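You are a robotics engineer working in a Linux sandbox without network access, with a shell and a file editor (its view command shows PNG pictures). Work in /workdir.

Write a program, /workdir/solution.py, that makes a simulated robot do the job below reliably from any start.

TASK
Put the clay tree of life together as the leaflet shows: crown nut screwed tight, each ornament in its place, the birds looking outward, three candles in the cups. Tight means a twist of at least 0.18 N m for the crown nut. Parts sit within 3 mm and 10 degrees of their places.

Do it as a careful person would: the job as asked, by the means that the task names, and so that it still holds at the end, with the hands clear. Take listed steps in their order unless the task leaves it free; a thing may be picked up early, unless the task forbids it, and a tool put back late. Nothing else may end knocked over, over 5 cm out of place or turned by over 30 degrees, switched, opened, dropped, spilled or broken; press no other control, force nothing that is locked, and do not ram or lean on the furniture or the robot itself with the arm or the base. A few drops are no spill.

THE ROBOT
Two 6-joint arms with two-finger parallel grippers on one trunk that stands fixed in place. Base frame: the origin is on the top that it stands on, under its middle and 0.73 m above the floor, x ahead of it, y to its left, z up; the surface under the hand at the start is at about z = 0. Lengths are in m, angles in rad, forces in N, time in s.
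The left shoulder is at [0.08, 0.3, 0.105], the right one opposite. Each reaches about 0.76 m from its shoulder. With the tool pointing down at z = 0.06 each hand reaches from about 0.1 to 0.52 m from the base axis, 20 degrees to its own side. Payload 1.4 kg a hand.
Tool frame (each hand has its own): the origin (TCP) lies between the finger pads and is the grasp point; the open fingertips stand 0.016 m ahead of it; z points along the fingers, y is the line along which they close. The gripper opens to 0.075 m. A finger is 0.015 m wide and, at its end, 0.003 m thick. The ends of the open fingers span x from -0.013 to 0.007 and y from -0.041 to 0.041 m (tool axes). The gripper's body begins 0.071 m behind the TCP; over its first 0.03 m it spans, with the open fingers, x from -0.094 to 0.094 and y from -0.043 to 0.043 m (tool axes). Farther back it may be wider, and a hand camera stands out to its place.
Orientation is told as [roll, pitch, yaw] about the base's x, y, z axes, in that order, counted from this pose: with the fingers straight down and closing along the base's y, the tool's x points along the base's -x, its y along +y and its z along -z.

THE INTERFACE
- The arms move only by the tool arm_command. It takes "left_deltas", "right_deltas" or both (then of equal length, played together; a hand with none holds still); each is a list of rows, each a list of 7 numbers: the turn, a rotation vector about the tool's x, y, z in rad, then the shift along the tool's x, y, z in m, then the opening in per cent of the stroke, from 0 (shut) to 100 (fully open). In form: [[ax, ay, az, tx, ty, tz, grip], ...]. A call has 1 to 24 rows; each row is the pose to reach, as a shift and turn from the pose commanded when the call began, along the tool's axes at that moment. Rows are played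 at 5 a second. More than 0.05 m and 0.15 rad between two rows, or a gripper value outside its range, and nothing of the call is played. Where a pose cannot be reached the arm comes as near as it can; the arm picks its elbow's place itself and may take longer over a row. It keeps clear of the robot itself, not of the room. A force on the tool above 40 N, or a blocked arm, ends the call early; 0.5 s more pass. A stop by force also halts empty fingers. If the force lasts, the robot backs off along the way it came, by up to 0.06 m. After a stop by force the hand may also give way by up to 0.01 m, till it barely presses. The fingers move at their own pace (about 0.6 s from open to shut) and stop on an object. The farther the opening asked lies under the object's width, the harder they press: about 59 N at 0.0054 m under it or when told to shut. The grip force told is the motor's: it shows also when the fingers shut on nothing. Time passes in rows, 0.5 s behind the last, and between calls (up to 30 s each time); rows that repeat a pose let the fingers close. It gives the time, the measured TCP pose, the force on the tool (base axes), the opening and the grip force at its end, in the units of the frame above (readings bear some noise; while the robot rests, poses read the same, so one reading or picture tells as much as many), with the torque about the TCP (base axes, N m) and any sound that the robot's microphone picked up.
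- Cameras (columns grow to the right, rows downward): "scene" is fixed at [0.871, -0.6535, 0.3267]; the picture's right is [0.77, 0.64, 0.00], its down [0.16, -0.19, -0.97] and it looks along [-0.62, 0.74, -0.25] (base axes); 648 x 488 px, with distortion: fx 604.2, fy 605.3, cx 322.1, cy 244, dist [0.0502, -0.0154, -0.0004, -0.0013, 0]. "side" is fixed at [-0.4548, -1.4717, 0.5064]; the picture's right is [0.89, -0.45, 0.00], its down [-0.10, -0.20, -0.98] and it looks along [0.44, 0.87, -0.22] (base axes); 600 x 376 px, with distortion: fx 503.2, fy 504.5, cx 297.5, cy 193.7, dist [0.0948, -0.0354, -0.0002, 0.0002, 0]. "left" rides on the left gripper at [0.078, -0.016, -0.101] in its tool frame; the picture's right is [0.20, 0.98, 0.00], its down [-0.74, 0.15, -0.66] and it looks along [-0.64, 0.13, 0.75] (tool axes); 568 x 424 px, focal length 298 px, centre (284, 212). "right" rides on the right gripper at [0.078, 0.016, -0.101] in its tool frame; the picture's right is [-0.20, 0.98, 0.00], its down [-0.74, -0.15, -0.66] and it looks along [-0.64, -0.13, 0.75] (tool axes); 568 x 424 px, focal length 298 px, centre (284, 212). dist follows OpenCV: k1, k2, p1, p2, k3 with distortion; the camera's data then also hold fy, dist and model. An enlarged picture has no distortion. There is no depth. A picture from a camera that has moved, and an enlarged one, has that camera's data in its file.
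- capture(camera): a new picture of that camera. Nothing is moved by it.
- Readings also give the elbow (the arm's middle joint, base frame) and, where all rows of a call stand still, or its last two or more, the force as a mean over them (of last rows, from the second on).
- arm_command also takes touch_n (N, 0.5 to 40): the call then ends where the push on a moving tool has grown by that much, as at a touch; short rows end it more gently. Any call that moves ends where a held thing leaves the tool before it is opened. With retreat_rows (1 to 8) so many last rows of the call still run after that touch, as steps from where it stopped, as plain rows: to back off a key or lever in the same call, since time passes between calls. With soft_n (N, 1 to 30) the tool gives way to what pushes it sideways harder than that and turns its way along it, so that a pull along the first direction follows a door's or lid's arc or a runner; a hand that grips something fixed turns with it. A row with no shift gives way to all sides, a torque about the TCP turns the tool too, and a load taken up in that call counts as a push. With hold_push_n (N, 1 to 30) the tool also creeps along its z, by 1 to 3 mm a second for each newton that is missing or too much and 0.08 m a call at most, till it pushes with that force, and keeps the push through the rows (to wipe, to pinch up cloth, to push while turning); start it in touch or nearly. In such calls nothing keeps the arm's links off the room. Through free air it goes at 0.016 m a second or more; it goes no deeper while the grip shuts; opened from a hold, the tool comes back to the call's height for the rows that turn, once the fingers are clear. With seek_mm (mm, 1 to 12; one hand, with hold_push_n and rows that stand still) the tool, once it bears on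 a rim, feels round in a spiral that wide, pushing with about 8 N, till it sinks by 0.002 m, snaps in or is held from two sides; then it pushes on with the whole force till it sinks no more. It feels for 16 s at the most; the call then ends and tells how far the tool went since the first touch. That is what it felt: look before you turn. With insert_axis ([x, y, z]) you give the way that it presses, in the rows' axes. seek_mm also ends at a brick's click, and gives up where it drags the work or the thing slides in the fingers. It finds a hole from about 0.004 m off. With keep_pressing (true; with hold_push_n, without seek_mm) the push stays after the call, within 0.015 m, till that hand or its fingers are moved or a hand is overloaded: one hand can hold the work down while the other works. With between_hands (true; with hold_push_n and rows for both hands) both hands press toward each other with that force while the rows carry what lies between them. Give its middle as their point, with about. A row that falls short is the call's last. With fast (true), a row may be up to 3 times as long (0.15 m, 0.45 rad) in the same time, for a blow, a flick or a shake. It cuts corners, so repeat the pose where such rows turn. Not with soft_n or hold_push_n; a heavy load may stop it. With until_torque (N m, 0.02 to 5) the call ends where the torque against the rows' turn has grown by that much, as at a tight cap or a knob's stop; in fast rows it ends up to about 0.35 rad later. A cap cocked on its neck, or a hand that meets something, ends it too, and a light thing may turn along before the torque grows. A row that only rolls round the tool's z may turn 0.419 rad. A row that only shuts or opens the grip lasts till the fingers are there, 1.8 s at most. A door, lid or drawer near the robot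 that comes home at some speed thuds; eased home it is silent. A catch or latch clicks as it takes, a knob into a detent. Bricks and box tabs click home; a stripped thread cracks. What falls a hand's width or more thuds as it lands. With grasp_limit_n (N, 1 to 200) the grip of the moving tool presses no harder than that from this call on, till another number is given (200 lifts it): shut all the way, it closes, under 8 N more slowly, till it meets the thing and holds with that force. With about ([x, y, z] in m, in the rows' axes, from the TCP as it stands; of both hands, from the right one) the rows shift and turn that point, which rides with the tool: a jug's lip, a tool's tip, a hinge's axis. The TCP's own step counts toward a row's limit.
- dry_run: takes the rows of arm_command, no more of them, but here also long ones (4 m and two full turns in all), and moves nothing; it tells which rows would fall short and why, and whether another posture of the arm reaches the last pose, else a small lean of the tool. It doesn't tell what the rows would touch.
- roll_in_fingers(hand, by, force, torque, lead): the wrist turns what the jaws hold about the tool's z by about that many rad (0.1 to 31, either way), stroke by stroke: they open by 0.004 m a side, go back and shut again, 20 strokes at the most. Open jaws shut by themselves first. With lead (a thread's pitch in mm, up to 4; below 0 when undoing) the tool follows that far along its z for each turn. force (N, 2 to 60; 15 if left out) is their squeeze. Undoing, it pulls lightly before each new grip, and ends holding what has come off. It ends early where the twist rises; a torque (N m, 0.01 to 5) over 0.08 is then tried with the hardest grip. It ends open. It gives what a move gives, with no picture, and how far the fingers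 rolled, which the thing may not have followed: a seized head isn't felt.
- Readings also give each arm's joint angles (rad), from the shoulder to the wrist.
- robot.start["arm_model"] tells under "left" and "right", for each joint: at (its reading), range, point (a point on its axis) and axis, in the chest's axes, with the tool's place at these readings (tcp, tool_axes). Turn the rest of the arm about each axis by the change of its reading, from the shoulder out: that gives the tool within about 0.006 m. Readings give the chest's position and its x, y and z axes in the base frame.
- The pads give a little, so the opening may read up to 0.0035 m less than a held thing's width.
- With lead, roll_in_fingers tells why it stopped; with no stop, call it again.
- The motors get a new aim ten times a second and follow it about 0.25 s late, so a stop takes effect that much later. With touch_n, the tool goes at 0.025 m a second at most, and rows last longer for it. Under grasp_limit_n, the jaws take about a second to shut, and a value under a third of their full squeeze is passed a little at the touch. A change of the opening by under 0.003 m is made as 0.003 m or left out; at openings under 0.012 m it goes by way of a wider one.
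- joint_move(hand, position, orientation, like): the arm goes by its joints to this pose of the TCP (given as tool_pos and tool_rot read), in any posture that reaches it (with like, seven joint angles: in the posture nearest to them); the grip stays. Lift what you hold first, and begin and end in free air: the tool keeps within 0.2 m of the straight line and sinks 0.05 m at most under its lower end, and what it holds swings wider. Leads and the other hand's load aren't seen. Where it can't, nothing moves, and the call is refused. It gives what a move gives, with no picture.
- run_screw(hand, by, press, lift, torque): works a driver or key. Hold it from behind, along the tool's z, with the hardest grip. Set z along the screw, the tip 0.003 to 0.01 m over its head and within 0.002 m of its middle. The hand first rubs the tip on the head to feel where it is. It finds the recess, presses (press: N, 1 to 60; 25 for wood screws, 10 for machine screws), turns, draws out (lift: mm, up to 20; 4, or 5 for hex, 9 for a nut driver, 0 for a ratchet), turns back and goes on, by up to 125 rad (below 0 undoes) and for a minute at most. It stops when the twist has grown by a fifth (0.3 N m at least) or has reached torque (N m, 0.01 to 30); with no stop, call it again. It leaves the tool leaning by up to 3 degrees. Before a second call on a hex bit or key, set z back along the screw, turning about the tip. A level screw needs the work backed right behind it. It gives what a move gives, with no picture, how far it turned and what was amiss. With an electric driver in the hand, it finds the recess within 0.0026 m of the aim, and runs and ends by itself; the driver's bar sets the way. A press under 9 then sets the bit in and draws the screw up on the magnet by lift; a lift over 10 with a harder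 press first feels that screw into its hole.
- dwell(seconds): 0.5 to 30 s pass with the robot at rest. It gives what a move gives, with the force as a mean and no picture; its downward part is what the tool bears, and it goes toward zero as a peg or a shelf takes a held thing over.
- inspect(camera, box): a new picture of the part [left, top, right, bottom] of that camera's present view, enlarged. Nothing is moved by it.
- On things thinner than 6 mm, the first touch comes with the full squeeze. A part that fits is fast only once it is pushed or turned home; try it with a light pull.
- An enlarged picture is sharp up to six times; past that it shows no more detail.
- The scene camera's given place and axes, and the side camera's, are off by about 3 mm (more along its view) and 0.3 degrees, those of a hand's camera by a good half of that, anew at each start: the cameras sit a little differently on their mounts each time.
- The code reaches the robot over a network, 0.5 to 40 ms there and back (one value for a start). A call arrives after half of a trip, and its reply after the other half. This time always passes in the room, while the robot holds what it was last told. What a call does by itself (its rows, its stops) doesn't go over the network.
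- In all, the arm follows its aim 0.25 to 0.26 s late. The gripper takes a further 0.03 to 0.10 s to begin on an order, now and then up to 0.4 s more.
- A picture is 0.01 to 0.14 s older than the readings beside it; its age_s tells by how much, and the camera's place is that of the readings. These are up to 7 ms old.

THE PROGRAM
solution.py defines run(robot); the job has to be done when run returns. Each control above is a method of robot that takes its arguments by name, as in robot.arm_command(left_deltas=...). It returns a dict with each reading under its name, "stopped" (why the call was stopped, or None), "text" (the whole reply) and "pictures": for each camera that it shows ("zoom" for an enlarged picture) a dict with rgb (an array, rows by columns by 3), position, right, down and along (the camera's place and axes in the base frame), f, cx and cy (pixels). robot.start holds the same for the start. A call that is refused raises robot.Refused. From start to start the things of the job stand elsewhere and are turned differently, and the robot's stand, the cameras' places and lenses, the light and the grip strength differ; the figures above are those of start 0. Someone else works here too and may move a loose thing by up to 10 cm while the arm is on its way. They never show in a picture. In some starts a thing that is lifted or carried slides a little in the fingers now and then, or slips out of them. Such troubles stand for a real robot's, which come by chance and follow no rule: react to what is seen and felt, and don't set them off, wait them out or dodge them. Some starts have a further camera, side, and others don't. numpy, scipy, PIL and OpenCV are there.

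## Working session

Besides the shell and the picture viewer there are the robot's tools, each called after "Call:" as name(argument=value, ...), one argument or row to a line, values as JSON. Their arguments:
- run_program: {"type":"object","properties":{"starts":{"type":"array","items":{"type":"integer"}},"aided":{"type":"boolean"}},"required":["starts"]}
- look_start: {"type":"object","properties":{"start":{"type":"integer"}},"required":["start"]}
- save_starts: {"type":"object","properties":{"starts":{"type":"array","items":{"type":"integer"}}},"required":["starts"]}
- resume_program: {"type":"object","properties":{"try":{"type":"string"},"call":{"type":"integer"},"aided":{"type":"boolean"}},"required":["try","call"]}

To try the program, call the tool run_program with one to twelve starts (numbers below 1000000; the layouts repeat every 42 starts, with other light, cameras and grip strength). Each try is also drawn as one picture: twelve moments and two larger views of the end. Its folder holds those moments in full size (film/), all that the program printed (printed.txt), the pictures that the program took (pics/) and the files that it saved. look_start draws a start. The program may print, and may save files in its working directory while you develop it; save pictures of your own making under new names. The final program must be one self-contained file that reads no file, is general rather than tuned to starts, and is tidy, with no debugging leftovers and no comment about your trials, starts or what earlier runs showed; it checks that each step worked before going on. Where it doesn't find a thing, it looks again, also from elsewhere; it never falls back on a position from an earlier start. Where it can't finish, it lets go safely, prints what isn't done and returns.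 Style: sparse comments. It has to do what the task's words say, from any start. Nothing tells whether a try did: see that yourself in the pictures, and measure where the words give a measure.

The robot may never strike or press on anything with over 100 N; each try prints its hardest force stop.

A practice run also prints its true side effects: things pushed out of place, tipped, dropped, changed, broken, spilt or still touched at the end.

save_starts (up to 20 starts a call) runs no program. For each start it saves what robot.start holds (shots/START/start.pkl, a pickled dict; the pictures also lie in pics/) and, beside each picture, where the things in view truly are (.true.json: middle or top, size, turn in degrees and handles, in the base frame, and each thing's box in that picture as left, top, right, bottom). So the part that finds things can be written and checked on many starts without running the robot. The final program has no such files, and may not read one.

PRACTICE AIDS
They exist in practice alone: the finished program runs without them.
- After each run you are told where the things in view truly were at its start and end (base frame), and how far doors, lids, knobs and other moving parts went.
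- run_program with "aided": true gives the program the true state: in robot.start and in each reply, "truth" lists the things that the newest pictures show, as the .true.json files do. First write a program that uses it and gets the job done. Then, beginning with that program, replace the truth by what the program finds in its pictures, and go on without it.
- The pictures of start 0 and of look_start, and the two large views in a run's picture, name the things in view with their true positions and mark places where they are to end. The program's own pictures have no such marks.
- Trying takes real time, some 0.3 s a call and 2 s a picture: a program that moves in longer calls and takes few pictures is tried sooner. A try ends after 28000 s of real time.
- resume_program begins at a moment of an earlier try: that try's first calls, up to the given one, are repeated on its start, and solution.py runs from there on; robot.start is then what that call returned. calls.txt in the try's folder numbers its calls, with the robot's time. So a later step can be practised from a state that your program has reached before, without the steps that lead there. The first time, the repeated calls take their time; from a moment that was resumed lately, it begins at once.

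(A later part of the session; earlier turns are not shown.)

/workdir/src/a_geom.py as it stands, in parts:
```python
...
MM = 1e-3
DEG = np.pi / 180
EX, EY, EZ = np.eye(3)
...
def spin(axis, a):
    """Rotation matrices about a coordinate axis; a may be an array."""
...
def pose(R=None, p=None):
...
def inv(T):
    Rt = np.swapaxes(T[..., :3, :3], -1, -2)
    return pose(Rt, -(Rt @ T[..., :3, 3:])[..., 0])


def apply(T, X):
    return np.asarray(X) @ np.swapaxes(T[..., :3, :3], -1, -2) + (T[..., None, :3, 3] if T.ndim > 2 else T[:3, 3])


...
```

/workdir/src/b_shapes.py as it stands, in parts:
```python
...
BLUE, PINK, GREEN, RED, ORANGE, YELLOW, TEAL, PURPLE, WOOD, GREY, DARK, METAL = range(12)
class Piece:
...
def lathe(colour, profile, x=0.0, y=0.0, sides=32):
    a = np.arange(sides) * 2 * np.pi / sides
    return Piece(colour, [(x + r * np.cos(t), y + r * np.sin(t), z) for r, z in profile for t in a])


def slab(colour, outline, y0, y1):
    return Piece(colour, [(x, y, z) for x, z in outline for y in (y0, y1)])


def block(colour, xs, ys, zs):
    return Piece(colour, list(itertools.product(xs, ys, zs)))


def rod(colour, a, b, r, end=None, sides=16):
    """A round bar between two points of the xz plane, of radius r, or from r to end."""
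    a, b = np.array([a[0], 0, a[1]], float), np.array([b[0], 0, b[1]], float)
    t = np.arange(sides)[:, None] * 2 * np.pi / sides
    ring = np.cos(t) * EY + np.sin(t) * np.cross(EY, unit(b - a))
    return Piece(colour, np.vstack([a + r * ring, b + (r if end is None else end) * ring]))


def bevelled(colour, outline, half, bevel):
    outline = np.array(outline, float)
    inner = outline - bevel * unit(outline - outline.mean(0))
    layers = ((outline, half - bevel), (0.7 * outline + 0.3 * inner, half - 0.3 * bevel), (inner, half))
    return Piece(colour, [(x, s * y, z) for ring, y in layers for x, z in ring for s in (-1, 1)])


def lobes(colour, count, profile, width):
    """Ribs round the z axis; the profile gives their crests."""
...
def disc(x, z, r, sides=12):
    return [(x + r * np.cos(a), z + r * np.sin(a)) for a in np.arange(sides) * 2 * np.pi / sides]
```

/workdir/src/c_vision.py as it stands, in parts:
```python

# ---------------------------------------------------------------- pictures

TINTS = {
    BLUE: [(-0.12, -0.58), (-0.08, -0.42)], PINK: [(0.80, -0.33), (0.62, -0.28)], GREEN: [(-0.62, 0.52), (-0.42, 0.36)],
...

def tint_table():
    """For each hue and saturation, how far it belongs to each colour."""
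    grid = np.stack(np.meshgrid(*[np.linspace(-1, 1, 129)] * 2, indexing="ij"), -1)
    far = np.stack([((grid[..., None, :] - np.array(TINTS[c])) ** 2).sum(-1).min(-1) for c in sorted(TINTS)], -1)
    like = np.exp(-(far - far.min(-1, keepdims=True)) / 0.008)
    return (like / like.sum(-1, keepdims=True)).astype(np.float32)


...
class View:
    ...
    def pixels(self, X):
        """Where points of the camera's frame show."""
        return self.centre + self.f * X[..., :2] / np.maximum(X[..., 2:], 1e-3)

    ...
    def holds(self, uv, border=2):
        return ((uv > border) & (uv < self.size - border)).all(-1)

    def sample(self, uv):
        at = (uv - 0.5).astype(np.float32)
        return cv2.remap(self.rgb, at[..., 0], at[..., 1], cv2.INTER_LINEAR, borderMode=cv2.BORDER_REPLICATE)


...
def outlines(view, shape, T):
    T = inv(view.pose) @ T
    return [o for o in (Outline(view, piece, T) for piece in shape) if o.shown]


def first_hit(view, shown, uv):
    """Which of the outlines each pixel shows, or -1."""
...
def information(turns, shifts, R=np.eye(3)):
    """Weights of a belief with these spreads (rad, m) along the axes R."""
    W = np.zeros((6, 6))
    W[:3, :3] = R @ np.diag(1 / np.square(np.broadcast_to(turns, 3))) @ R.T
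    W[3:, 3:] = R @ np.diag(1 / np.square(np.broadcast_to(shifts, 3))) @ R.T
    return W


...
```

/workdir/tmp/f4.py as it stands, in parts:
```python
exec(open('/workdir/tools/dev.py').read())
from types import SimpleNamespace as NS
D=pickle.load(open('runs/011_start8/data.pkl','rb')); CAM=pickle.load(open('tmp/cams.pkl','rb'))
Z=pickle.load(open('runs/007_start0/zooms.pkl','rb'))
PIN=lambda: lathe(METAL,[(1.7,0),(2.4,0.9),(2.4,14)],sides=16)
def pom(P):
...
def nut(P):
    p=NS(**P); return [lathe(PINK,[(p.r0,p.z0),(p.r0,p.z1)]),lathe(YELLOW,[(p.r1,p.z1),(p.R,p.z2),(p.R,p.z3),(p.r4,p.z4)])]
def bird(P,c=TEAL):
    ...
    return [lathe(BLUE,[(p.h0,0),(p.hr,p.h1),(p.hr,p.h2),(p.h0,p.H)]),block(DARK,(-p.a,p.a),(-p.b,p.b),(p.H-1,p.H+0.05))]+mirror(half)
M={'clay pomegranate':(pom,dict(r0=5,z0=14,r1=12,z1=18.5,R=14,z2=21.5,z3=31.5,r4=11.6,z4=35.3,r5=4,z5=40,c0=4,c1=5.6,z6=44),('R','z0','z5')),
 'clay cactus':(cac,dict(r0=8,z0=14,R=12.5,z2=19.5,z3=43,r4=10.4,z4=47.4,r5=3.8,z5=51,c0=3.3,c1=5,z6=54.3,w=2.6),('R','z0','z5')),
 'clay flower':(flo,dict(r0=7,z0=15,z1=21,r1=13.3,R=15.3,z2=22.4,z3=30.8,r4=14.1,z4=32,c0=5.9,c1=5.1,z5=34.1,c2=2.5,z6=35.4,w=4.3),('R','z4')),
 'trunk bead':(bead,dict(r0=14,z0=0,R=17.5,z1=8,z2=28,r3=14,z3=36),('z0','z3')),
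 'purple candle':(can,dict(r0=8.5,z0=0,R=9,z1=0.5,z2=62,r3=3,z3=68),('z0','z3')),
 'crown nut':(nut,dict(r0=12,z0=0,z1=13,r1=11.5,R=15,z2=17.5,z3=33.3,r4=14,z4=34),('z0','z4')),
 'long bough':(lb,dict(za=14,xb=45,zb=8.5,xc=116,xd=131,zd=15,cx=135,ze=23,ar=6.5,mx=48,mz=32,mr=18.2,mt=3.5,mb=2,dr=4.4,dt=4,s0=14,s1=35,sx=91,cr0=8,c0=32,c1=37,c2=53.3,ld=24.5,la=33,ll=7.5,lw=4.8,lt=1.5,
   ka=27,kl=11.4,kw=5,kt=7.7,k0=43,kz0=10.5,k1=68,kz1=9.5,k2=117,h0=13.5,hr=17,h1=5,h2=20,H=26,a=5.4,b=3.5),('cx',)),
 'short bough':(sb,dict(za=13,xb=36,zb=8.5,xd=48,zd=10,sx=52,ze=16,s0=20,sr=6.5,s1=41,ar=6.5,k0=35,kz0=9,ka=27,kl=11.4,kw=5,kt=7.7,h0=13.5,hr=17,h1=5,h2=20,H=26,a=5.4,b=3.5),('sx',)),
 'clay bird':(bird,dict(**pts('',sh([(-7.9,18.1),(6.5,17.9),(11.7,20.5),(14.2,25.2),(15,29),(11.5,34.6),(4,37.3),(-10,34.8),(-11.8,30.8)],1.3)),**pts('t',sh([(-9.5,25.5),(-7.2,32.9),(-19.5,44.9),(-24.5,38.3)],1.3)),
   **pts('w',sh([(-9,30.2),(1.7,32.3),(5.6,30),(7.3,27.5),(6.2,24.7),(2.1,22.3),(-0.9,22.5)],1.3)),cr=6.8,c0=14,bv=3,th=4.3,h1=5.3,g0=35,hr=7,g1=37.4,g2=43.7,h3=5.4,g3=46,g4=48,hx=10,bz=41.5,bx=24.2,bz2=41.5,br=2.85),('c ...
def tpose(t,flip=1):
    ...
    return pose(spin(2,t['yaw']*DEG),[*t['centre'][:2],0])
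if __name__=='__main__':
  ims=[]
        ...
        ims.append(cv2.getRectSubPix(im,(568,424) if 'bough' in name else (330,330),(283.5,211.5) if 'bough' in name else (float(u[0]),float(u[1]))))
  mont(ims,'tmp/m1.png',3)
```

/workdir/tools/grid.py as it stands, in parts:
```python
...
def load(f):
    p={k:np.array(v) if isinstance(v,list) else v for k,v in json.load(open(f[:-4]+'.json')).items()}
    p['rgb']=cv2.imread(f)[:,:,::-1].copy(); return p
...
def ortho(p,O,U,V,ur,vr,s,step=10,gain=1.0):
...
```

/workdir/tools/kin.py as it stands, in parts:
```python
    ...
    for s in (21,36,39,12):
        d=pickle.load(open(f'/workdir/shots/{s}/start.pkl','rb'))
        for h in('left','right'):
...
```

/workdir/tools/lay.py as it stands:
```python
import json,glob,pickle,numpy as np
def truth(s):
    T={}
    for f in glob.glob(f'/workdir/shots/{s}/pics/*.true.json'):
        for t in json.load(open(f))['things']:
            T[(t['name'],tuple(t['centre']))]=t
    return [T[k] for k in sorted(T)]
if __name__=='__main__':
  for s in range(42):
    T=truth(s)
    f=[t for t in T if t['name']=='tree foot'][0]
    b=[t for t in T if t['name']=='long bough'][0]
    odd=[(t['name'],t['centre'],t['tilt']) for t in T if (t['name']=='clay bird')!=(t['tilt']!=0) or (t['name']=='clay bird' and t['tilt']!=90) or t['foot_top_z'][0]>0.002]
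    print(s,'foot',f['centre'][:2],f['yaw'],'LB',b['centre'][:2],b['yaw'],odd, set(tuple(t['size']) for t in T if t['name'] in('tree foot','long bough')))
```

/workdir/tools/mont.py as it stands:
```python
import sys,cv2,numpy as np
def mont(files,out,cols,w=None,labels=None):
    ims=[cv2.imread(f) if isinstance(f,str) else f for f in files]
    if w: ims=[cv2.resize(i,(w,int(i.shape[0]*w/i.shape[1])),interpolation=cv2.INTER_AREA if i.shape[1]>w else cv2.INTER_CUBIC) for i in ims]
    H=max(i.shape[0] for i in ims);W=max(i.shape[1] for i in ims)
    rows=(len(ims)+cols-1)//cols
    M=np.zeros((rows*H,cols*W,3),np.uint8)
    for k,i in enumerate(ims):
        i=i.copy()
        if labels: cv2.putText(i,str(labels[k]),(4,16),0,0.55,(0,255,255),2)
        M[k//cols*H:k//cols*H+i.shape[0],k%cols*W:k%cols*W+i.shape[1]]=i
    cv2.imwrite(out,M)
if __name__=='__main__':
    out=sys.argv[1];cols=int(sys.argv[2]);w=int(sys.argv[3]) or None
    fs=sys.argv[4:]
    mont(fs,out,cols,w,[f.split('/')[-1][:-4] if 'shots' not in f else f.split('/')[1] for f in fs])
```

View /workdir/tmp/m1.png

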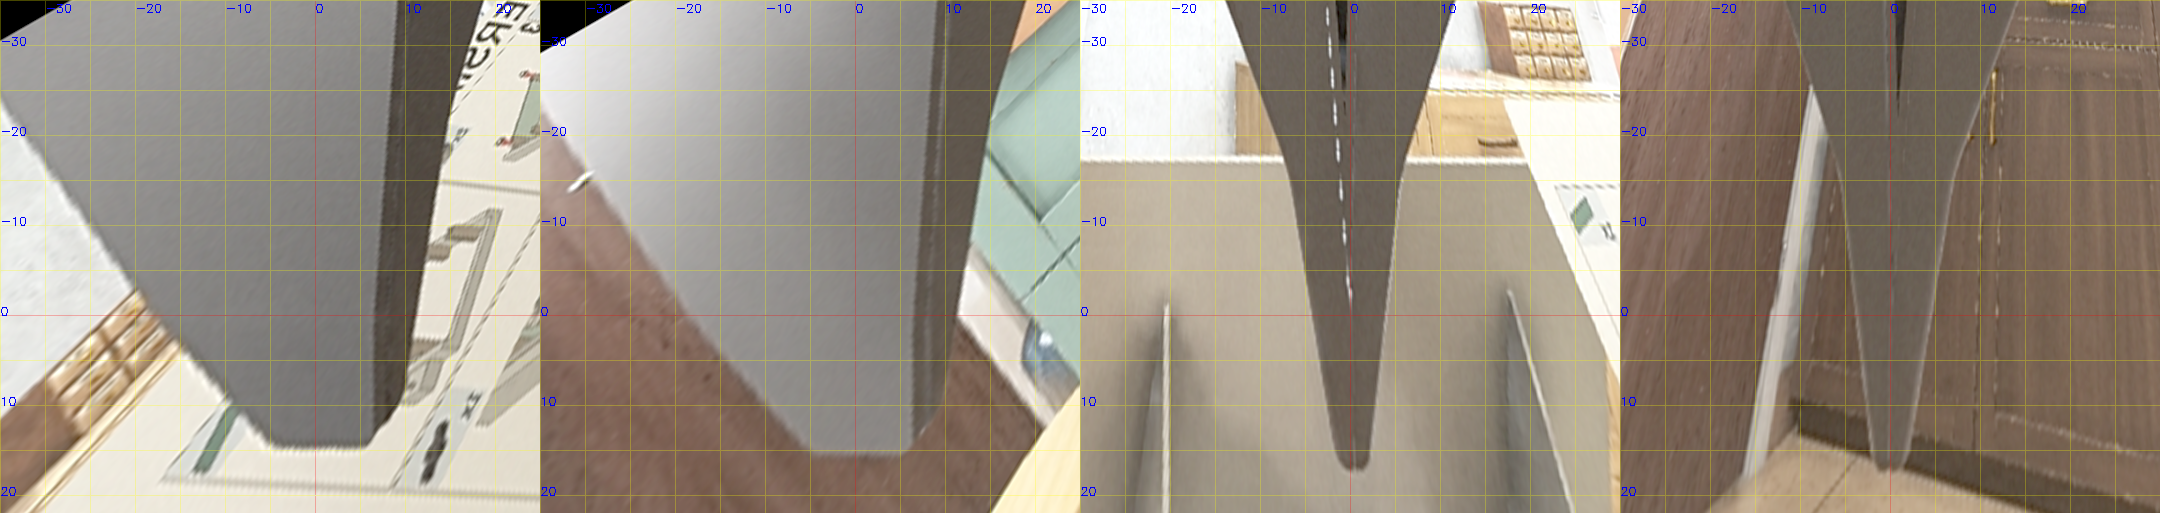

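```bash
cd /workdir; python tmp/f4.py pom cac flo nut bird | grep mad; cat > tmp/shapes_tail.py <<'E'


def leaf(x, z, slope, length, width):
    along, across = np.array([np.cos(slope), np.sin(slope)]), np.array([-np.sin(slope), np.cos(slope)])
    rim = ((-1, 0), (-0.25, 0.95), (0.15, 0.95), (1, 0), (0.15, -0.95), (-0.25, -0.95))
    return [(x, z) + along * length * s + across * width * t for s, t in rim]


def pin():
    return lathe(METAL, [(1.7, 0), (2.4, 0.9), (2.4, 14)], sides=16)


def socket(x, y, top):
    return lathe(GREEN, [(7.35, top - 19.5), (7.35, top)], x, y)


def foot():
    return [lathe(BLUE, [(73.1, 0), (74, 13), (72.7, 15.3), (40.1, 18.3)], sides=64),
            lathe(PINK, [(40.1, 18.3), (22.9, 25.4)], sides=48), lathe(PINK, [(22.9, 25.4), (16, 43.2)]),
            lathe(PINK, [(16, 43.2), (17.1, 51.4)]), block(DARK, (-4.5, 4.5), (-2.8, 2.8), (51.4, 139)),
            lathe(METAL, [(3, 139), (3, 149)], sides=16),
            *(socket(x, y, 36.9) for x in (-36, 36) for y in (-41, 41))]


def bough(path, leaves, extras):
    half = [rod(BLUE, a, b, 6.8) for a, b in zip(path, path[1:])] + extras
    half += [slab(GREEN, leaf(x, z, -26 * DEG, 10.8, 4.8), s * 5.5, s * 7.8) for x, z in leaves for s in (-1, 1)]
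    hub = [lathe(BLUE, [(14.8, 0), (17.85, 5), (17.85, 21.1), (14.8, 26)]), block(METAL, (-5.4, 5.4), (-3.6, 3.6), (25, 26.05))]
    return hub + half + [Piece(p.colour, p.points * [-1, 1, 1] / MM) for p in half]


def long_bough():
    crest = [slab(GREEN, leaf(48 + 23.8 * np.sin(a), 31 + 23.8 * np.cos(a), np.pi / 2 - a, 7.9, 4.7), -1.8, 1.8)
             for a in np.radians([-35, 0, 35])]
    extras = [bevelled(BLUE, disc(48, 31, 18.1), 3.2, 2.5), slab(RED, disc(48, 31, 4.3), -4.2, 4.2), socket(90, 0, 33.8),
              lathe(YELLOW, [(7.5, 32.5), (15, 37), (15, 53.3), (14.2, 54)], 135), *crest]
    path = [(10, 14.8), (45.5, 7.6), (116, 7.6), (131, 15.3), (135, 22), (135, 32.5)]
    return bough(path, [(42.2, 8.7), (66.1, 8), (115, 8)], extras)


def short_bough():
    return bough([(10, 14), (36.5, 8.8), (49.6, 10.5), (52, 16), (52, 22)], [(34.2, 9.6)], [socket(52, 0, 41.5)])


def pomegranate():
    return [pin(), lathe(RED, [(5, 14), (12.1, 18.6), (14, 21.6), (14, 31.6), (11.6, 35.3), (4, 40)]),
            lathe(YELLOW, [(4, 40), (5.6, 44)], sides=12)]


def cactus():
    return [pin(), *lobes(GREEN, 12, [(8, 14), (12.5, 19.6), (12.5, 43.3), (10.4, 47.4), (3.8, 51)], 2.5),
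            lathe(PINK, [(3.3, 51), (5, 54.3)], sides=10)]


def flower(colour):
    return [pin(), lathe(colour, [(6.3, 14), (7, 15.3), (7, 21)]),
            *lobes(colour, 8, [(13.2, 21), (15.3, 22.4), (15.3, 30.8), (14.1, 32)], 4.3),
            lathe(GREY, [(5.9, 32), (5.1, 34.1), (2.5, 35.4)], sides=16)]


def bird(colour):
    body = [(-7.9, 19.4), (6.5, 19.2), (11.7, 21.8), (14.2, 26.5), (15, 30.3), (11.5, 35.9), (4, 38.6), (-10, 36.1), (-11.8, 32.1)]
    wing = [(-9, 31.5), (1.7, 33.6), (5.6, 31.3), (7.3, 28.8), (6.2, 26), (2.1, 23.6), (-0.9, 23.8)]
    return [pin(), lathe(colour, [(6.8, 14), (6.8, 19.5)]), bevelled(colour, body, 7, 3),
            bevelled(colour, [(-9.5, 26.8), (-7.2, 34.2), (-19.5, 46.2), (-24.5, 39.6)], 4.3, 1),
            lathe(colour, [(5.3, 35), (7, 37.4), (7, 43.7), (5.4, 46), (1.5, 48)], 10, sides=20),
            rod(ORANGE, (16, 41.5), (24.2, 41.5), 2.85, 0.3, sides=10), slab(GREY, wing, -7.2, 7.2)]


def candle():
    return [lathe(PURPLE, [(8.5, 0), (9, 0.5), (9, 61.8), (2.8, 68)])]


def bead():
    return [lathe(ORANGE, [(14, 0), (17.5, 8), (17.5, 28), (14, 36)])]


def nut():
    return [lathe(PINK, [(11.9, 0), (11.9, 13.5)]), lathe(YELLOW, [(11.5, 13.5), (15, 17.5), (15, 33.3), (14.2, 34)])]


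def finger(side):
    """In the tool's frame, with the inner face at y = 0."""
    cuts = [(16, -5.5, 6, 2.2), (-16, -30, 8, 6.5), (-32, -44, 9.5, 12), (-50, -88, 12, 22), (-62, -94, 14, 28)]
    return [Piece(DARK, [(x, side * y, z) for z, x0, x1, thick in pair for x in (x0, x1) for y in (0, thick)])
            for pair in zip(cuts, cuts[1:])]
E
cat tmp/shapes_tail.py >> src/b_shapes.py
cat > tmp/c1.py <<'E'
exec(open('/workdir/tools/dev.py').read())
from lay import truth
SH={'tree foot':[foot()],'long bough':[long_bough()],'short bough':[short_bough()],'clay pomegranate':[pomegranate()],'clay cactus':[cactus()],'clay flower':[flower(PINK),flower(ORANGE)],'clay bird':[bird(TEAL),bird(YELLOW)],'purple candle':[candle()],'trunk bead':[bead()],'crown nut':[nut()]}
def tposes(t):
    if t['name']=='clay bird':
        if t['tilt']!=90: return []
        return [pose(R,np.array(t['centre'])-R@[-0.004,0,0.024]) for R in (spin(2,t['yaw']*DEG)@spin(0,s*np.pi/2) for s in(1,-1))]
    return [pose(spin(2,t['yaw']*DEG),[*t['centre'][:2],0])] if t['tilt']==0 else []
if __name__=='__main__':
    D=pickle.load(open('runs/011_start8/data.pkl','rb')); CAM=pickle.load(open('tmp/cams.pkl','rb')); Z=pickle.load(open('runs/007_start0/zooms.pkl','rb'))
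    jobs=[(View(D[i][4],CAM[i]),[D[i][0]]) for i in range(10,len(D)) if D[i][0]['name']!='tree foot' or i%6==0]+[(View(z),[t]) for t,z in Z]
    for s in range(42):
        S=pickle.load(open(f'shots/{s}/start.pkl','rb')); T=truth(s)
        for c in('left','right','scene'): jobs.append((View(S['pictures'][c]),T))
    PX={c:[] for c in range(12)}
    for v,T in jobs:
        for t in T:
            if t['name'] not in SH: continue
            c=apply(inv(v.pose),t['centre'])
            if c[2]<0.05 or not v.holds(v.pixels(c),10) or v.f/c[2]<600: continue
            fs=[(Fit([v],S,P,information(0.06,0.02),reaches=(20,12,8,4,2,1)),S) for S in SH[t['name']] for P in tposes(t)]
            if not fs: continue
            f,S=max(fs,key=lambda a:a[0].score)
            if f.score<0.5: continue
            sh=outlines(v,S,f.pose); lo=np.min([o.low for o in sh],0); hi=np.max([o.high for o in sh],0)
            uv=np.random.uniform(np.maximum(lo-15,3),np.minimum(hi+15,v.size-3),(700,2))
            col=np.array([o.colour for o in sh]+[WOOD])
            L=np.array([col[first_hit(v,sh,uv+d)] for d in ([0,0],[2,0],[-2,0],[0,2],[0,-2])]); k=(L==L[0]).all(0)
            rgb=v.sample(uv[None])[0]
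            for c in range(12): PX[c].append(rgb[k&(L[0]==c)][:60])
    pickle.dump(PX,open('tmp/px.pkl','wb'))
    ims=[]
    for c in range(9):
        p=np.vstack(PX[c]); top=p.max(1); a=(p[:,0]-p[:,1])/(top+3); b=(p[:,1]-p[:,2])/(top+3); print(c,len(p))
        if c==0: im=np.full((1000,1000,3),255,np.uint8); im2=im.copy()
        col=[(255,0,0),(200,100,255),(0,160,0),(0,0,220),(0,128,255),(0,210,230),(200,200,0),(160,0,130),(90,90,90)][c]
        for x,y,m in list(zip(a,b,top))[::max(1,len(p)//3000)]: cv2.circle(im if m>70 else im2,(int(500+x*500),int(500-y*500)),1,col,-1)
    for I in(im,im2):
        for g in range(0,1000,100): cv2.line(I,(g,0),(g,999),(200,200,200)); cv2.line(I,(0,g),(999,g),(200,200,200)); cv2.putText(I,f'{g/500-1:.1f}',(g,12),0,0.45,(0,0,0)); cv2.putText(I,f'{1-g/500:.1f}',(0,g),0,0.45,(0,0,0))
    mont([im,im2],'tmp/m1.png',2,900)
E
time python tmp/c1.py
```

```text
mad px 0.38 r0=4.75(0.85) r1=12.53(0.30) z1=19.04(0.36) z2=21.65(0.27) z3=31.54(0.25) r4=12.06(0.28) z4=34.93(0.31) r5=3.99(0.39) c0=3.99(0.19) c1=5.61(0.08) z6=44.01(0.15)
mad px 0.4 r0=7.39(0.24) z2=19.29(0.17) z3=43.36(0.25) r4=10.54(0.17) z4=47.13(0.24) r5=3.83(0.50) c0=3.69(0.23) c1=5.02(0.09) z6=54.12(0.18) w=2.48(0.23)
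mad px 0.39 r0=7.02(0.13) z0=15.44(0.16) z1=21.04(0.26) r1=13.17(0.45) z2=22.53(0.13) z3=30.90(0.17) r4=14.17(0.19) c0=5.89(0.08) c1=5.12(0.18) z5=34.19(0.22) c2=2.56(0.85) z6=35.45(0.37) w=4.33(0.15)
mad px 0.42 r0=11.80(0.15) z1=15.75(0.21) r1=13.64(0.29) R=14.95(0.08) z2=17.78(0.27) z3=33.25(0.16) r4=13.39(0.41)
mad px 0.54 x0=-8.04(0.15) z0=18.99(0.15) x1=7.65(0.41) z1=18.63(0.19) x2=11.97(0.20) z2=21.13(0.25) x3=14.57(0.26) z3=26.70(0.62) x4=15.01(0.12) z4=29.45(0.28) x5=10.96(0.71) z5=35.34(0.77) x6=4.20(0.98) z6=36.53(0.20) x7=-9.93(1.00) z7=35.39(0.78) x8=-12.13(0.37) z8=32.00(0.96) tx0=-10.07(0.76) tz0=26.26(0.65) tx1=-7.78(0.71) tz1=33.65(0.72) tx2=-19.44(0.15) tz2=45.37(0.14) tx3=-24.49(0.12) tz3=38.62(0.14) wx0=-9.18(0.25) wz0=30.59(0.15) wx1=1.77(0.28) wz1=32.66(0.13) wx2=5.52(0.46) wz2=30.34(0.38) wx3=7.04(0.18) wz3=28.35(0.34) wx4=6.57(0.22) wz4=25.55(0.27) wx5=2.28(0.35) wz5=22.51(0.21) wx6=-0.96(0.33) wz6=22.97(0.22) cr=6.89(0.05) bv=3.15(0.14) th=4.38(0.06) h1=5.68(0.28) g0=34.36(0.23) hr=6.94(0.05) g1=36.34(0.31) g2=42.76(0.18) h3=5.52(0.16) g3=45.00(0.19) g4=47.01(0.14) hx=10.04(0.10) bz=40.59(0.15) bx=24.18(0.18) bz2=40.65(0.16) br=2.86(0.08)
0 5058
1 1909
2 3783
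3 1440
4 1065
5 2941
6 824
7 3080
8 15240
real	0m13.625s
user	0m13.466s
sys	0m0.818s
```

View /workdir/tmp/m1.png

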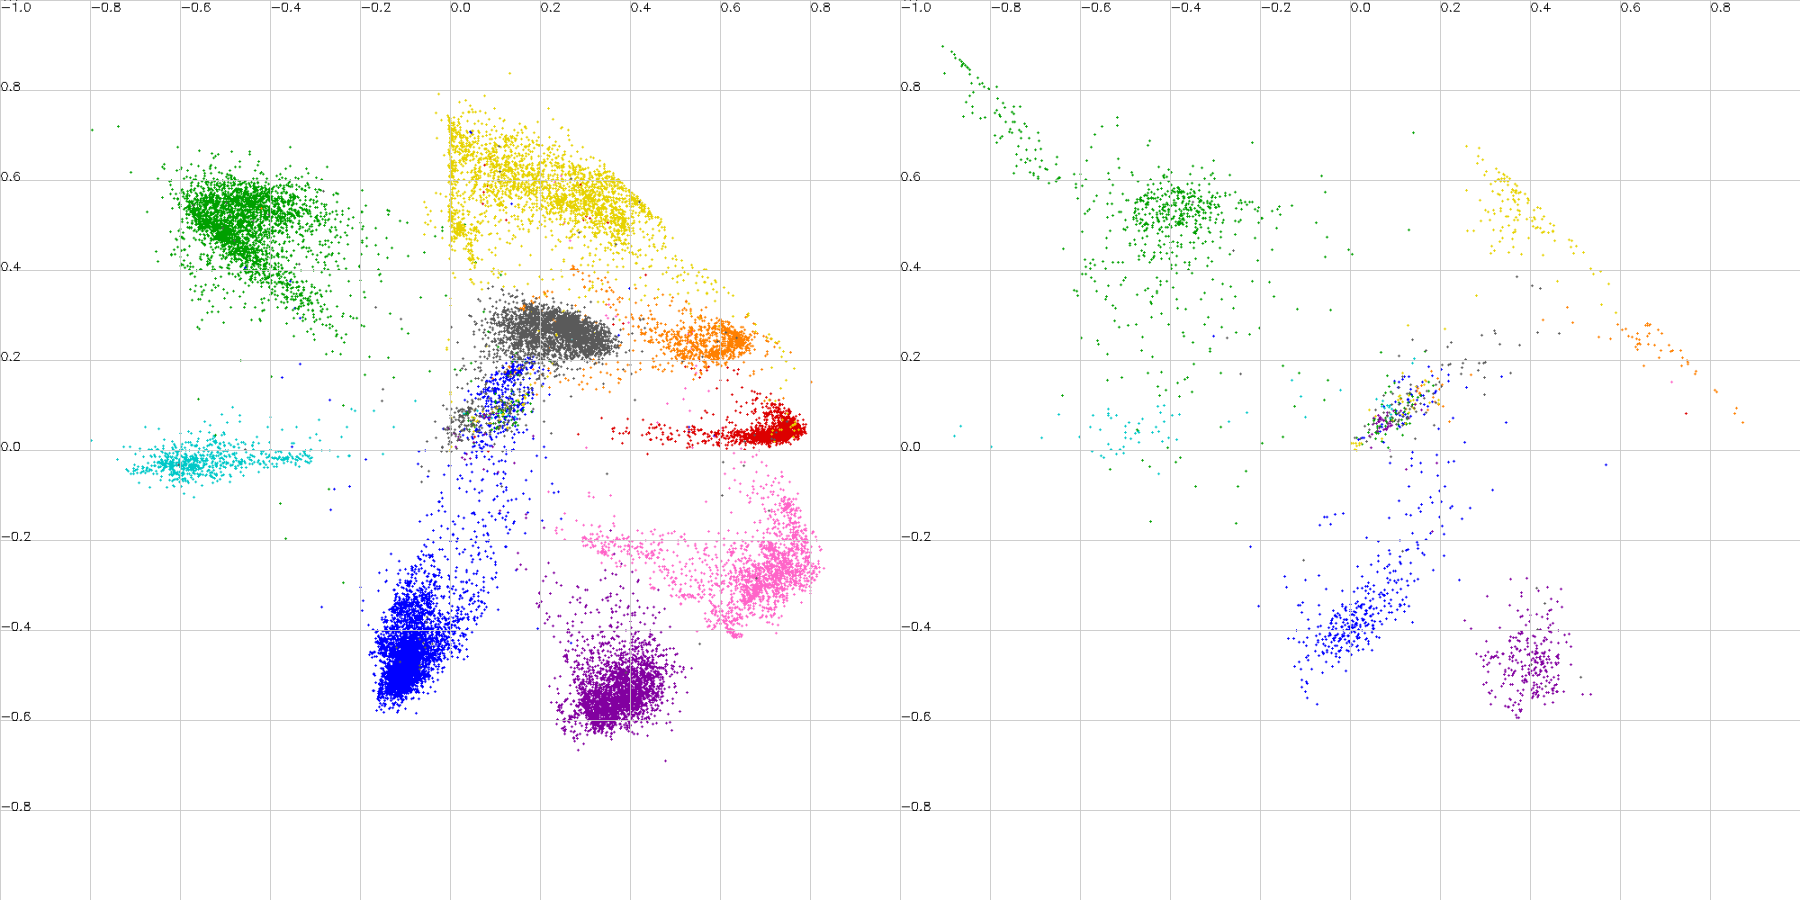

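```bash
cd /workdir; python - <<'E'
s=open('src/c_vision.py').read()
a=s.index("TINTS = {"); b=s.index("def tint_table")
s=s[:a]+'''# Typical (red - green, green - blue) of each colour, as shares of the brightest channel.
TINTS = {BLUE: [(-0.1, -0.5), (-0.06, -0.28), (0.1, -0.25)], PINK: [(0.72, -0.28), (0.42, -0.2), (0.75, -0.13)],
         GREEN: [(-0.5, 0.52), (-0.28, 0.3), (-0.22, 0.52)], RED: [(0.73, 0.04), (0.48, 0.03), (0.73, 0.09)],
         ORANGE: [(0.62, 0.25), (0.5, 0.24)], YELLOW: [(0.05, 0.65), (0.02, 0.5), (0.2, 0.52), (0.35, 0.48), (0.48, 0.42)],
         TEAL: [(-0.58, -0.03), (-0.33, 0.0)], PURPLE: [(0.37, -0.54), (0.36, -0.38)],
         WOOD: [(0.32, 0.25), (0.22, 0.29), (0.1, 0.28), (0.25, 0.17)], GREY: [(0, 0), (0.1, 0.1), (-0.12, 0.08), (0.17, 0.03)]}


'''+s[b:]
open('src/c_vision.py','w').write(s)
s=open('tmp/f4.py').read()
s=s.replace("(2.4,14)]","(2.4,15)]").replace("1.3))","1.7))").replace("c0=14,bv=3","c0=15,bv=3").replace("g0=35,hr=7,g1=37.4,g2=43.7,h3=5.4,g3=46,g4=48","g0=35.4,hr=7,g1=37.4,g2=43.8,h3=5.5,g3=46,g4=48").replace("br=2.85),('c0',))","br=2.85),('g4',))")
s=s.replace("('R','z0','z5')","('R','z5')").replace("z0=14,","z0=15,")
s=s.replace("lathe(YELLOW,[(p.r1,p.z1),(p.R,p.z2),(p.R,p.z3)","lathe(METAL,[(p.r1,p.z1),(p.R,p.z2)]),lathe(YELLOW,[(p.R,p.z2),(p.R,p.z3)").replace("'tmp/m1.png',3)","'tmp/m1.png',5)")
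open('tmp/f4.py','w').write(s)
E
python tmp/f4.py pom cac flo nut bird
```

```text
mad px 0.4 r0=4.81(0.93) z0=15.68(0.41) r1=12.25(0.25) z1=18.72(0.25) z2=21.62(0.24) z3=31.66(0.22) r4=11.92(0.27) z4=35.13(0.29) r5=4.05(0.35) c0=3.92(0.14) c1=5.60(0.08) z6=44.08(0.12)
   0.74 [-0.36 -0.02 -0.21  1.33  1.21  0.68]
   0.83 [-0.18  0.03 -0.62  0.   -0.12 -0.01]
   0.68 [ 1.02  0.82 -0.26 -1.28  0.2  -2.61]
   0.75 [-1.19 -1.26 -2.38 -4.85  4.47 -3.17]
mad px 0.38 r0=8.44(0.32) z0=15.34(0.28) z2=19.31(0.16) z3=43.50(0.23) r4=10.56(0.17) z4=47.24(0.22) r5=4.17(0.44) c0=3.45(0.18) c1=5.04(0.08) z6=54.22(0.15) w=2.54(0.24)
   0.74 [0.02 0.15 0.68 0.05 1.03 1.06]
   0.82 [-0.19  0.16 -0.27 -0.33  0.16  0.72]
   0.83 [ 0.    0.14  0.36 -2.04  1.73 -2.1 ]
   0.74 [ 0.46  0.48  0.26  1.16 -2.83 -1.42]
mad px 0.38 r0=7.01(0.12) z0=15.37(0.14) z1=20.96(0.23) r1=13.12(0.39) z2=22.47(0.12) z3=30.94(0.17) r4=14.22(0.19) c0=5.91(0.08) c1=5.12(0.18) z5=34.20(0.22) c2=2.53(0.87) z6=35.40(0.37) w=4.34(0.14)
   0.57 [-0.09 -0.48 -0.26 -1.05 -0.25  2.27]
   0.84 [ 0.08  0.17 -0.16 -0.24 -0.33  0.84]
   0.46 [ 0.81  0.67 -1.06  3.74 -7.37  0.48]
   0.79 [ 0.87  1.19  0.91  3.69 -6.58  0.37]
mad px 0.45 r0=12.06(0.07) z1=12.47(0.19) r1=11.05(0.29) R=15.15(0.06) z2=16.72(0.10) z3=33.40(0.14) r4=13.94(0.37)
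   0.65 [ 1.02  2.17  1.59  3.74 -2.03 -0.75]
   0.86 [ 0.53  0.23 -0.49 -1.81  0.64  0.17]
   0.66 [ 0.33  0.43  4.13  0.01 -2.5  -0.97]
mad px 0.47 x0=-8.02(0.14) z0=20.37(0.17) x1=7.30(0.38) z1=19.63(0.16) x2=11.77(0.20) z2=22.07(0.26) x3=14.25(0.26) z3=27.13(0.63) x4=14.99(0.10) z4=30.14(0.25) x5=11.64(0.67) z5=36.24(0.85) x6=4.17(0.95) z6=37.66(0.22) x7=-9.83(0.99) z7=35.50(0.70) x8=-11.95(0.36) z8=32.39(0.95) tx0=-9.77(0.77) tz0=26.96(0.65) tx1=-7.16(0.71) tz1=34.69(0.71) tx2=-19.24(0.14) tz2=46.49(0.12) tx3=-24.55(0.12) tz3=39.64(0.13) wx0=-9.30(0.24) wz0=31.67(0.14) wx1=1.80(0.27) wz1=33.74(0.12) wx2=5.72(0.37) wz2=31.27(0.35) wx3=7.11(0.19) wz3=29.17(0.36) wx4=6.39(0.24) wz4=26.48(0.29) wx5=2.36(0.32) wz5=23.62(0.18) wx6=-0.87(0.31) wz6=23.91(0.22) cr=7.02(0.05) c0=15.61(0.10) bv=3.03(0.13) th=4.22(0.06) h1=5.50(0.38) g0=35.30(0.32) hr=6.93(0.05) g1=37.16(0.24) g2=43.76(0.16) h3=5.48(0.16) g3=46.02(0.16) hx=9.96(0.10) bz=41.56(0.12) bx=24.06(0.16) bz2=41.65(0.13) br=2.83(0.08)
   0.68 [-0.06 -0.07  0.15 -0.18 -0.33  1.74]
   0.53 [-0.22  0.94  0.14  0.07 -2.75 -1.09]
   0.68 [-0.19 -0.06  0.4   0.62 -0.17  0.69]
   0.67 [ 0.21 -0.1   0.94  0.05  1.03  1.1 ]
   0.68 [ 0.   -0.    0.17  1.02  0.52  0.04]
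   0.74 [-0.13  0.08  0.48  0.42  2.16  1.17]
   0.72 [ 0.77 -0.72  0.19  0.92 -0.08  1.6 ]
   0.71 [ 0.32  0.06  0.31 -0.    1.65  1.72]
```

View /workdir/tmp/m1.png

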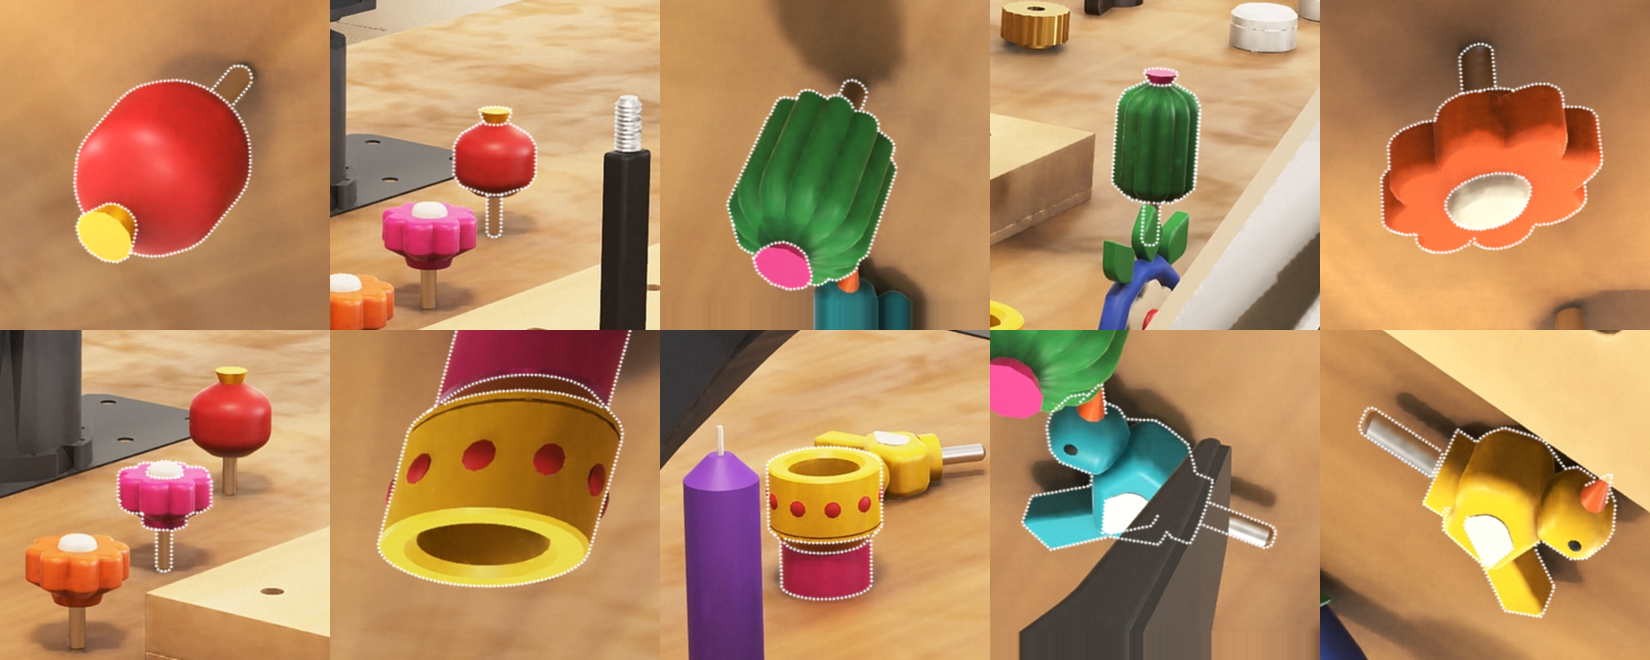

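```bash
cd /workdir; python - <<'E'
s=open('src/b_shapes.py').read()
s=s.replace("(2.4, 14)], sides=16)","(2.4, 15)], sides=16)")
s=s.replace("[(5, 14), (12.1, 18.6), (14, 21.6), (14, 31.6), (11.6, 35.3), (4, 40)]","[(4.8, 15.3), (12.25, 18.7), (14, 21.6), (14, 31.65), (11.9, 35.1), (4, 40)]").replace("[(4, 40), (5.6, 44)]","[(3.9, 40), (5.6, 44.05)]")
s=s.replace("[(8, 14), (12.5, 19.6), (12.5, 43.3), (10.4, 47.4), (3.8, 51)]","[(8.4, 15.2), (12.5, 19.3), (12.5, 43.5), (10.55, 47.25), (4.1, 51)]").replace("[(3.3, 51), (5, 54.3)]","[(3.45, 51), (5.05, 54.2)]")
s=s.replace("[(6.3, 14), (7, 15.3), (7, 21)]","[(7, 15.3), (7, 21)]").replace("[(13.2, 21), (15.3, 22.4), (15.3, 30.8), (14.1, 32)], 4.3","[(13.1, 21), (15.3, 22.5), (15.3, 30.9), (14.2, 32)], 4.35")
a=s.index("def bird"); b=s.index("def candle")
s=s[:a]+'''def bird(colour):
    body = [(-8, 19.8), (7.3, 19), (11.8, 21.5), (14.25, 26.5), (15, 29.5), (11.6, 35.6), (4.2, 37.1), (-9.8, 34.9), (-11.9, 31.8)]
    wing = [(-9.3, 31.1), (1.8, 33.1), (5.7, 30.7), (7.1, 28.6), (6.4, 25.9), (2.4, 23), (-0.9, 23.3)]
    return [pin(), lathe(colour, [(7, 15), (7, 20)]), bevelled(colour, body, 7, 3),
            bevelled(colour, [(-9.8, 26.4), (-7.2, 34.1), (-19.25, 45.9), (-24.55, 39)], 4.2, 1),
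            lathe(colour, [(5.5, 34.7), (6.95, 36.6), (6.95, 43.15), (5.5, 45.4), (1.5, 47.4)], 10, sides=20),
            rod(ORANGE, (16, 41), (24.1, 41), 2.85, 0.3, sides=10), slab(GREY, wing, -7.2, 7.2)]


'''+s[b:]
s=s.replace("return [lathe(PINK, [(11.9, 0), (11.9, 13.5)]), lathe(YELLOW, [(11.5, 13.5), (15, 17.5), (15, 33.3), (14.2, 34)])]","return [lathe(PINK, [(12, 0), (12, 12.5)]), lathe(METAL, [(11, 12.5), (15, 16.8)]),\n            lathe(YELLOW, [(15.05, 16.8), (15.05, 33.3), (14.1, 34)])]")
s=s.replace("lathe(YELLOW, [(7.5, 32.5), (15, 37), (15, 53.3), (14.2, 54)], 135), *crest]","lathe(METAL, [(7.5, 32.5), (15, 36.8)], 135), lathe(YELLOW, [(15.05, 36.8), (15.05, 53.3), (14.1, 54)], 135), *crest]")
open('src/b_shapes.py','w').write(s)
E
python - <<'E'
import sys; sys.path.insert(0,'/workdir/tools')
from lay import *
import collections
C=collections.defaultdict(list)
for s in range(42):
    for t in truth(s): C[t['name']].append(t)
for n,L in C.items():
    c=np.array([t['centre'] for t in L]); print(n,len(L),collections.Counter(tuple(t['size']) for t in L).most_common(2),c.min(0),c.max(0))
print([(s,*[(t['centre'][0],t['centre'][1],t['yaw']) for t in truth(s) if t['name']=='tree foot']) for s in range(42)])
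print(json.load(open('/workdir/shots/1/pics/000_scene.true.json')).keys())
E
```

```text
clay bird 84 [((0.041, 0.014, 0.048), 84)] [ 0.03  -0.373  0.007] [0.551 0.563 0.031]
clay cactus 84 [((0.025, 0.025, 0.051), 84)] [ 0.084 -0.238  0.012] [0.605 0.566 0.026]
clay flower 84 [((0.031, 0.031, 0.032), 84)] [ 0.056 -0.459  0.01 ] [0.589 0.529 0.016]
clay pomegranate 84 [((0.028, 0.028, 0.04), 84)] [ 0.059 -0.29   0.012] [0.636 0.568 0.02 ]
crown nut 42 [((0.03, 0.03, 0.034), 42)] [ 0.08  -0.622  0.017] [0.497 0.296 0.017]
long bough 42 [((0.3, 0.033, 0.064), 42)] [ 0.37  -0.085  0.031] [0.557 0.452 0.031]
purple candle 126 [((0.018, 0.018, 0.068), 126)] [ 0.009 -0.708  0.009] [0.579 0.111 0.034]
short bough 42 [((0.12, 0.033, 0.042), 42)] [ 0.138 -0.611  0.021] [0.546 0.081 0.021]
tree foot 42 [((0.148, 0.148, 0.149), 42)] [ 0.151 -0.389  0.075] [0.43  0.113 0.075]
trunk bead 42 [((0.034, 0.034, 0.036), 42)] [ 0.09  -0.583  0.018] [0.484 0.208 0.018]
[(0, (0.43, -0.011, 84.0)), (1, (0.292, -0.06, 22.0)), (2, (0.324, 0.071, -80.0)), (3, (0.329, -0.035, -88.0)), (4, (0.28, -0.037, -89.0)), (5, (0.308, -0.194, -139.0)), (6, (0.197, -0.045, -173.0)), (7, (0.331, -0.076, -80.0)), (8, (0.206, 0.0, -70.0)), (9, (0.295, 0.053, 17.0)), (10, (0.384, -0.007, 17.0)), (11, (0.31, -0.065, -2.0)), (12, (0.329, 0.024, -86.0)), (13, (0.341, -0.344, -103.0)), (14, (0.304, 0.052, -92.0)), (15, (0.325, 0.073, -167.0)), (16, (0.151, -0.065, 92.0)), (17, (0.337, -0.204, -82.0)), (18, (0.273, -0.025, -86.0)), (19, (0.308, -0.092, -98.0)), (20, (0.205, 0.049, -121.0)), (21, (0.295, -0.389, 50.0)), (22, (0.252, -0.098, 91.0)), (23, (0.311, -0.156, -81.0)), (24, (0.186, -0.05, 19.0)), (25, (0.335, -0.175, -100.0)), (26, (0.332, 0.04, 10.0)), (27, (0.43, -0.186, -89.0)), (28, (0.406, 0.073, -10.0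)), (29, (0.285, 0.038, -102.0)), (30, (0.302, -0.083, -98.0)), (31, (0.332, -0.125, -25.0)), (32, (0.276, -0.126, -87.0)), (33, (0.329, 0.032, 179.0)), (34, (0.174, -0.022, -45.0)), (35, (0.307, 0.025, -89.0)), (36, (0.418, 0.113, -163.0)), (37, (0.307, -0.191, -88.0)), (38, (0.301, -0.07, -118.0)), (39, (0.249, 0.088, -78.0)), (40, (0.33, -0.08, -90.0)), (41, (0.311, 0.019, 2.0))]
dict_keys(['time_s', 'things'])
```

View /workdir/start0/pics/000_scene.png

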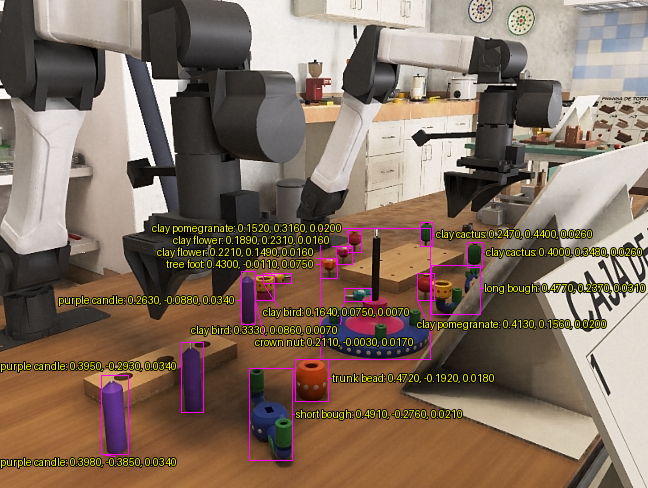

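```bash
cd /workdir; cat > tmp/l1.py <<'E'
exec(open('/workdir/tools/dev.py').read())
def undist(p):
    p=dict(p)
    if 'dist' in p:
        K=np.array([[p['f'],0,p['cx']-.5],[0,p.get('fy',p['f']),p['cy']-.5],[0,0,1]]); K2=K.copy(); K2[1,1]=p['f']
        p['rgb']=cv2.undistort(np.asarray(p['rgb']),K,np.array(p['dist']),None,K2)
    return {k:np.asarray(v) for k,v in p.items() if k!='model'}
if __name__=='__main__':
  ims=[]
  for s in (4,8,9,19,27,36):
    S=pickle.load(open(f'shots/{s}/start.pkl','rb')); p=undist(S['pictures']['scene'])
    ims.append(grid.ortho(p,np.zeros(3),-EY,-EX,(-800,750),(-850,150),0.42,step=100))
  mont(ims,'tmp/m1.png',3)
E
python tmp/l1.py
```

```text
(no output)
```

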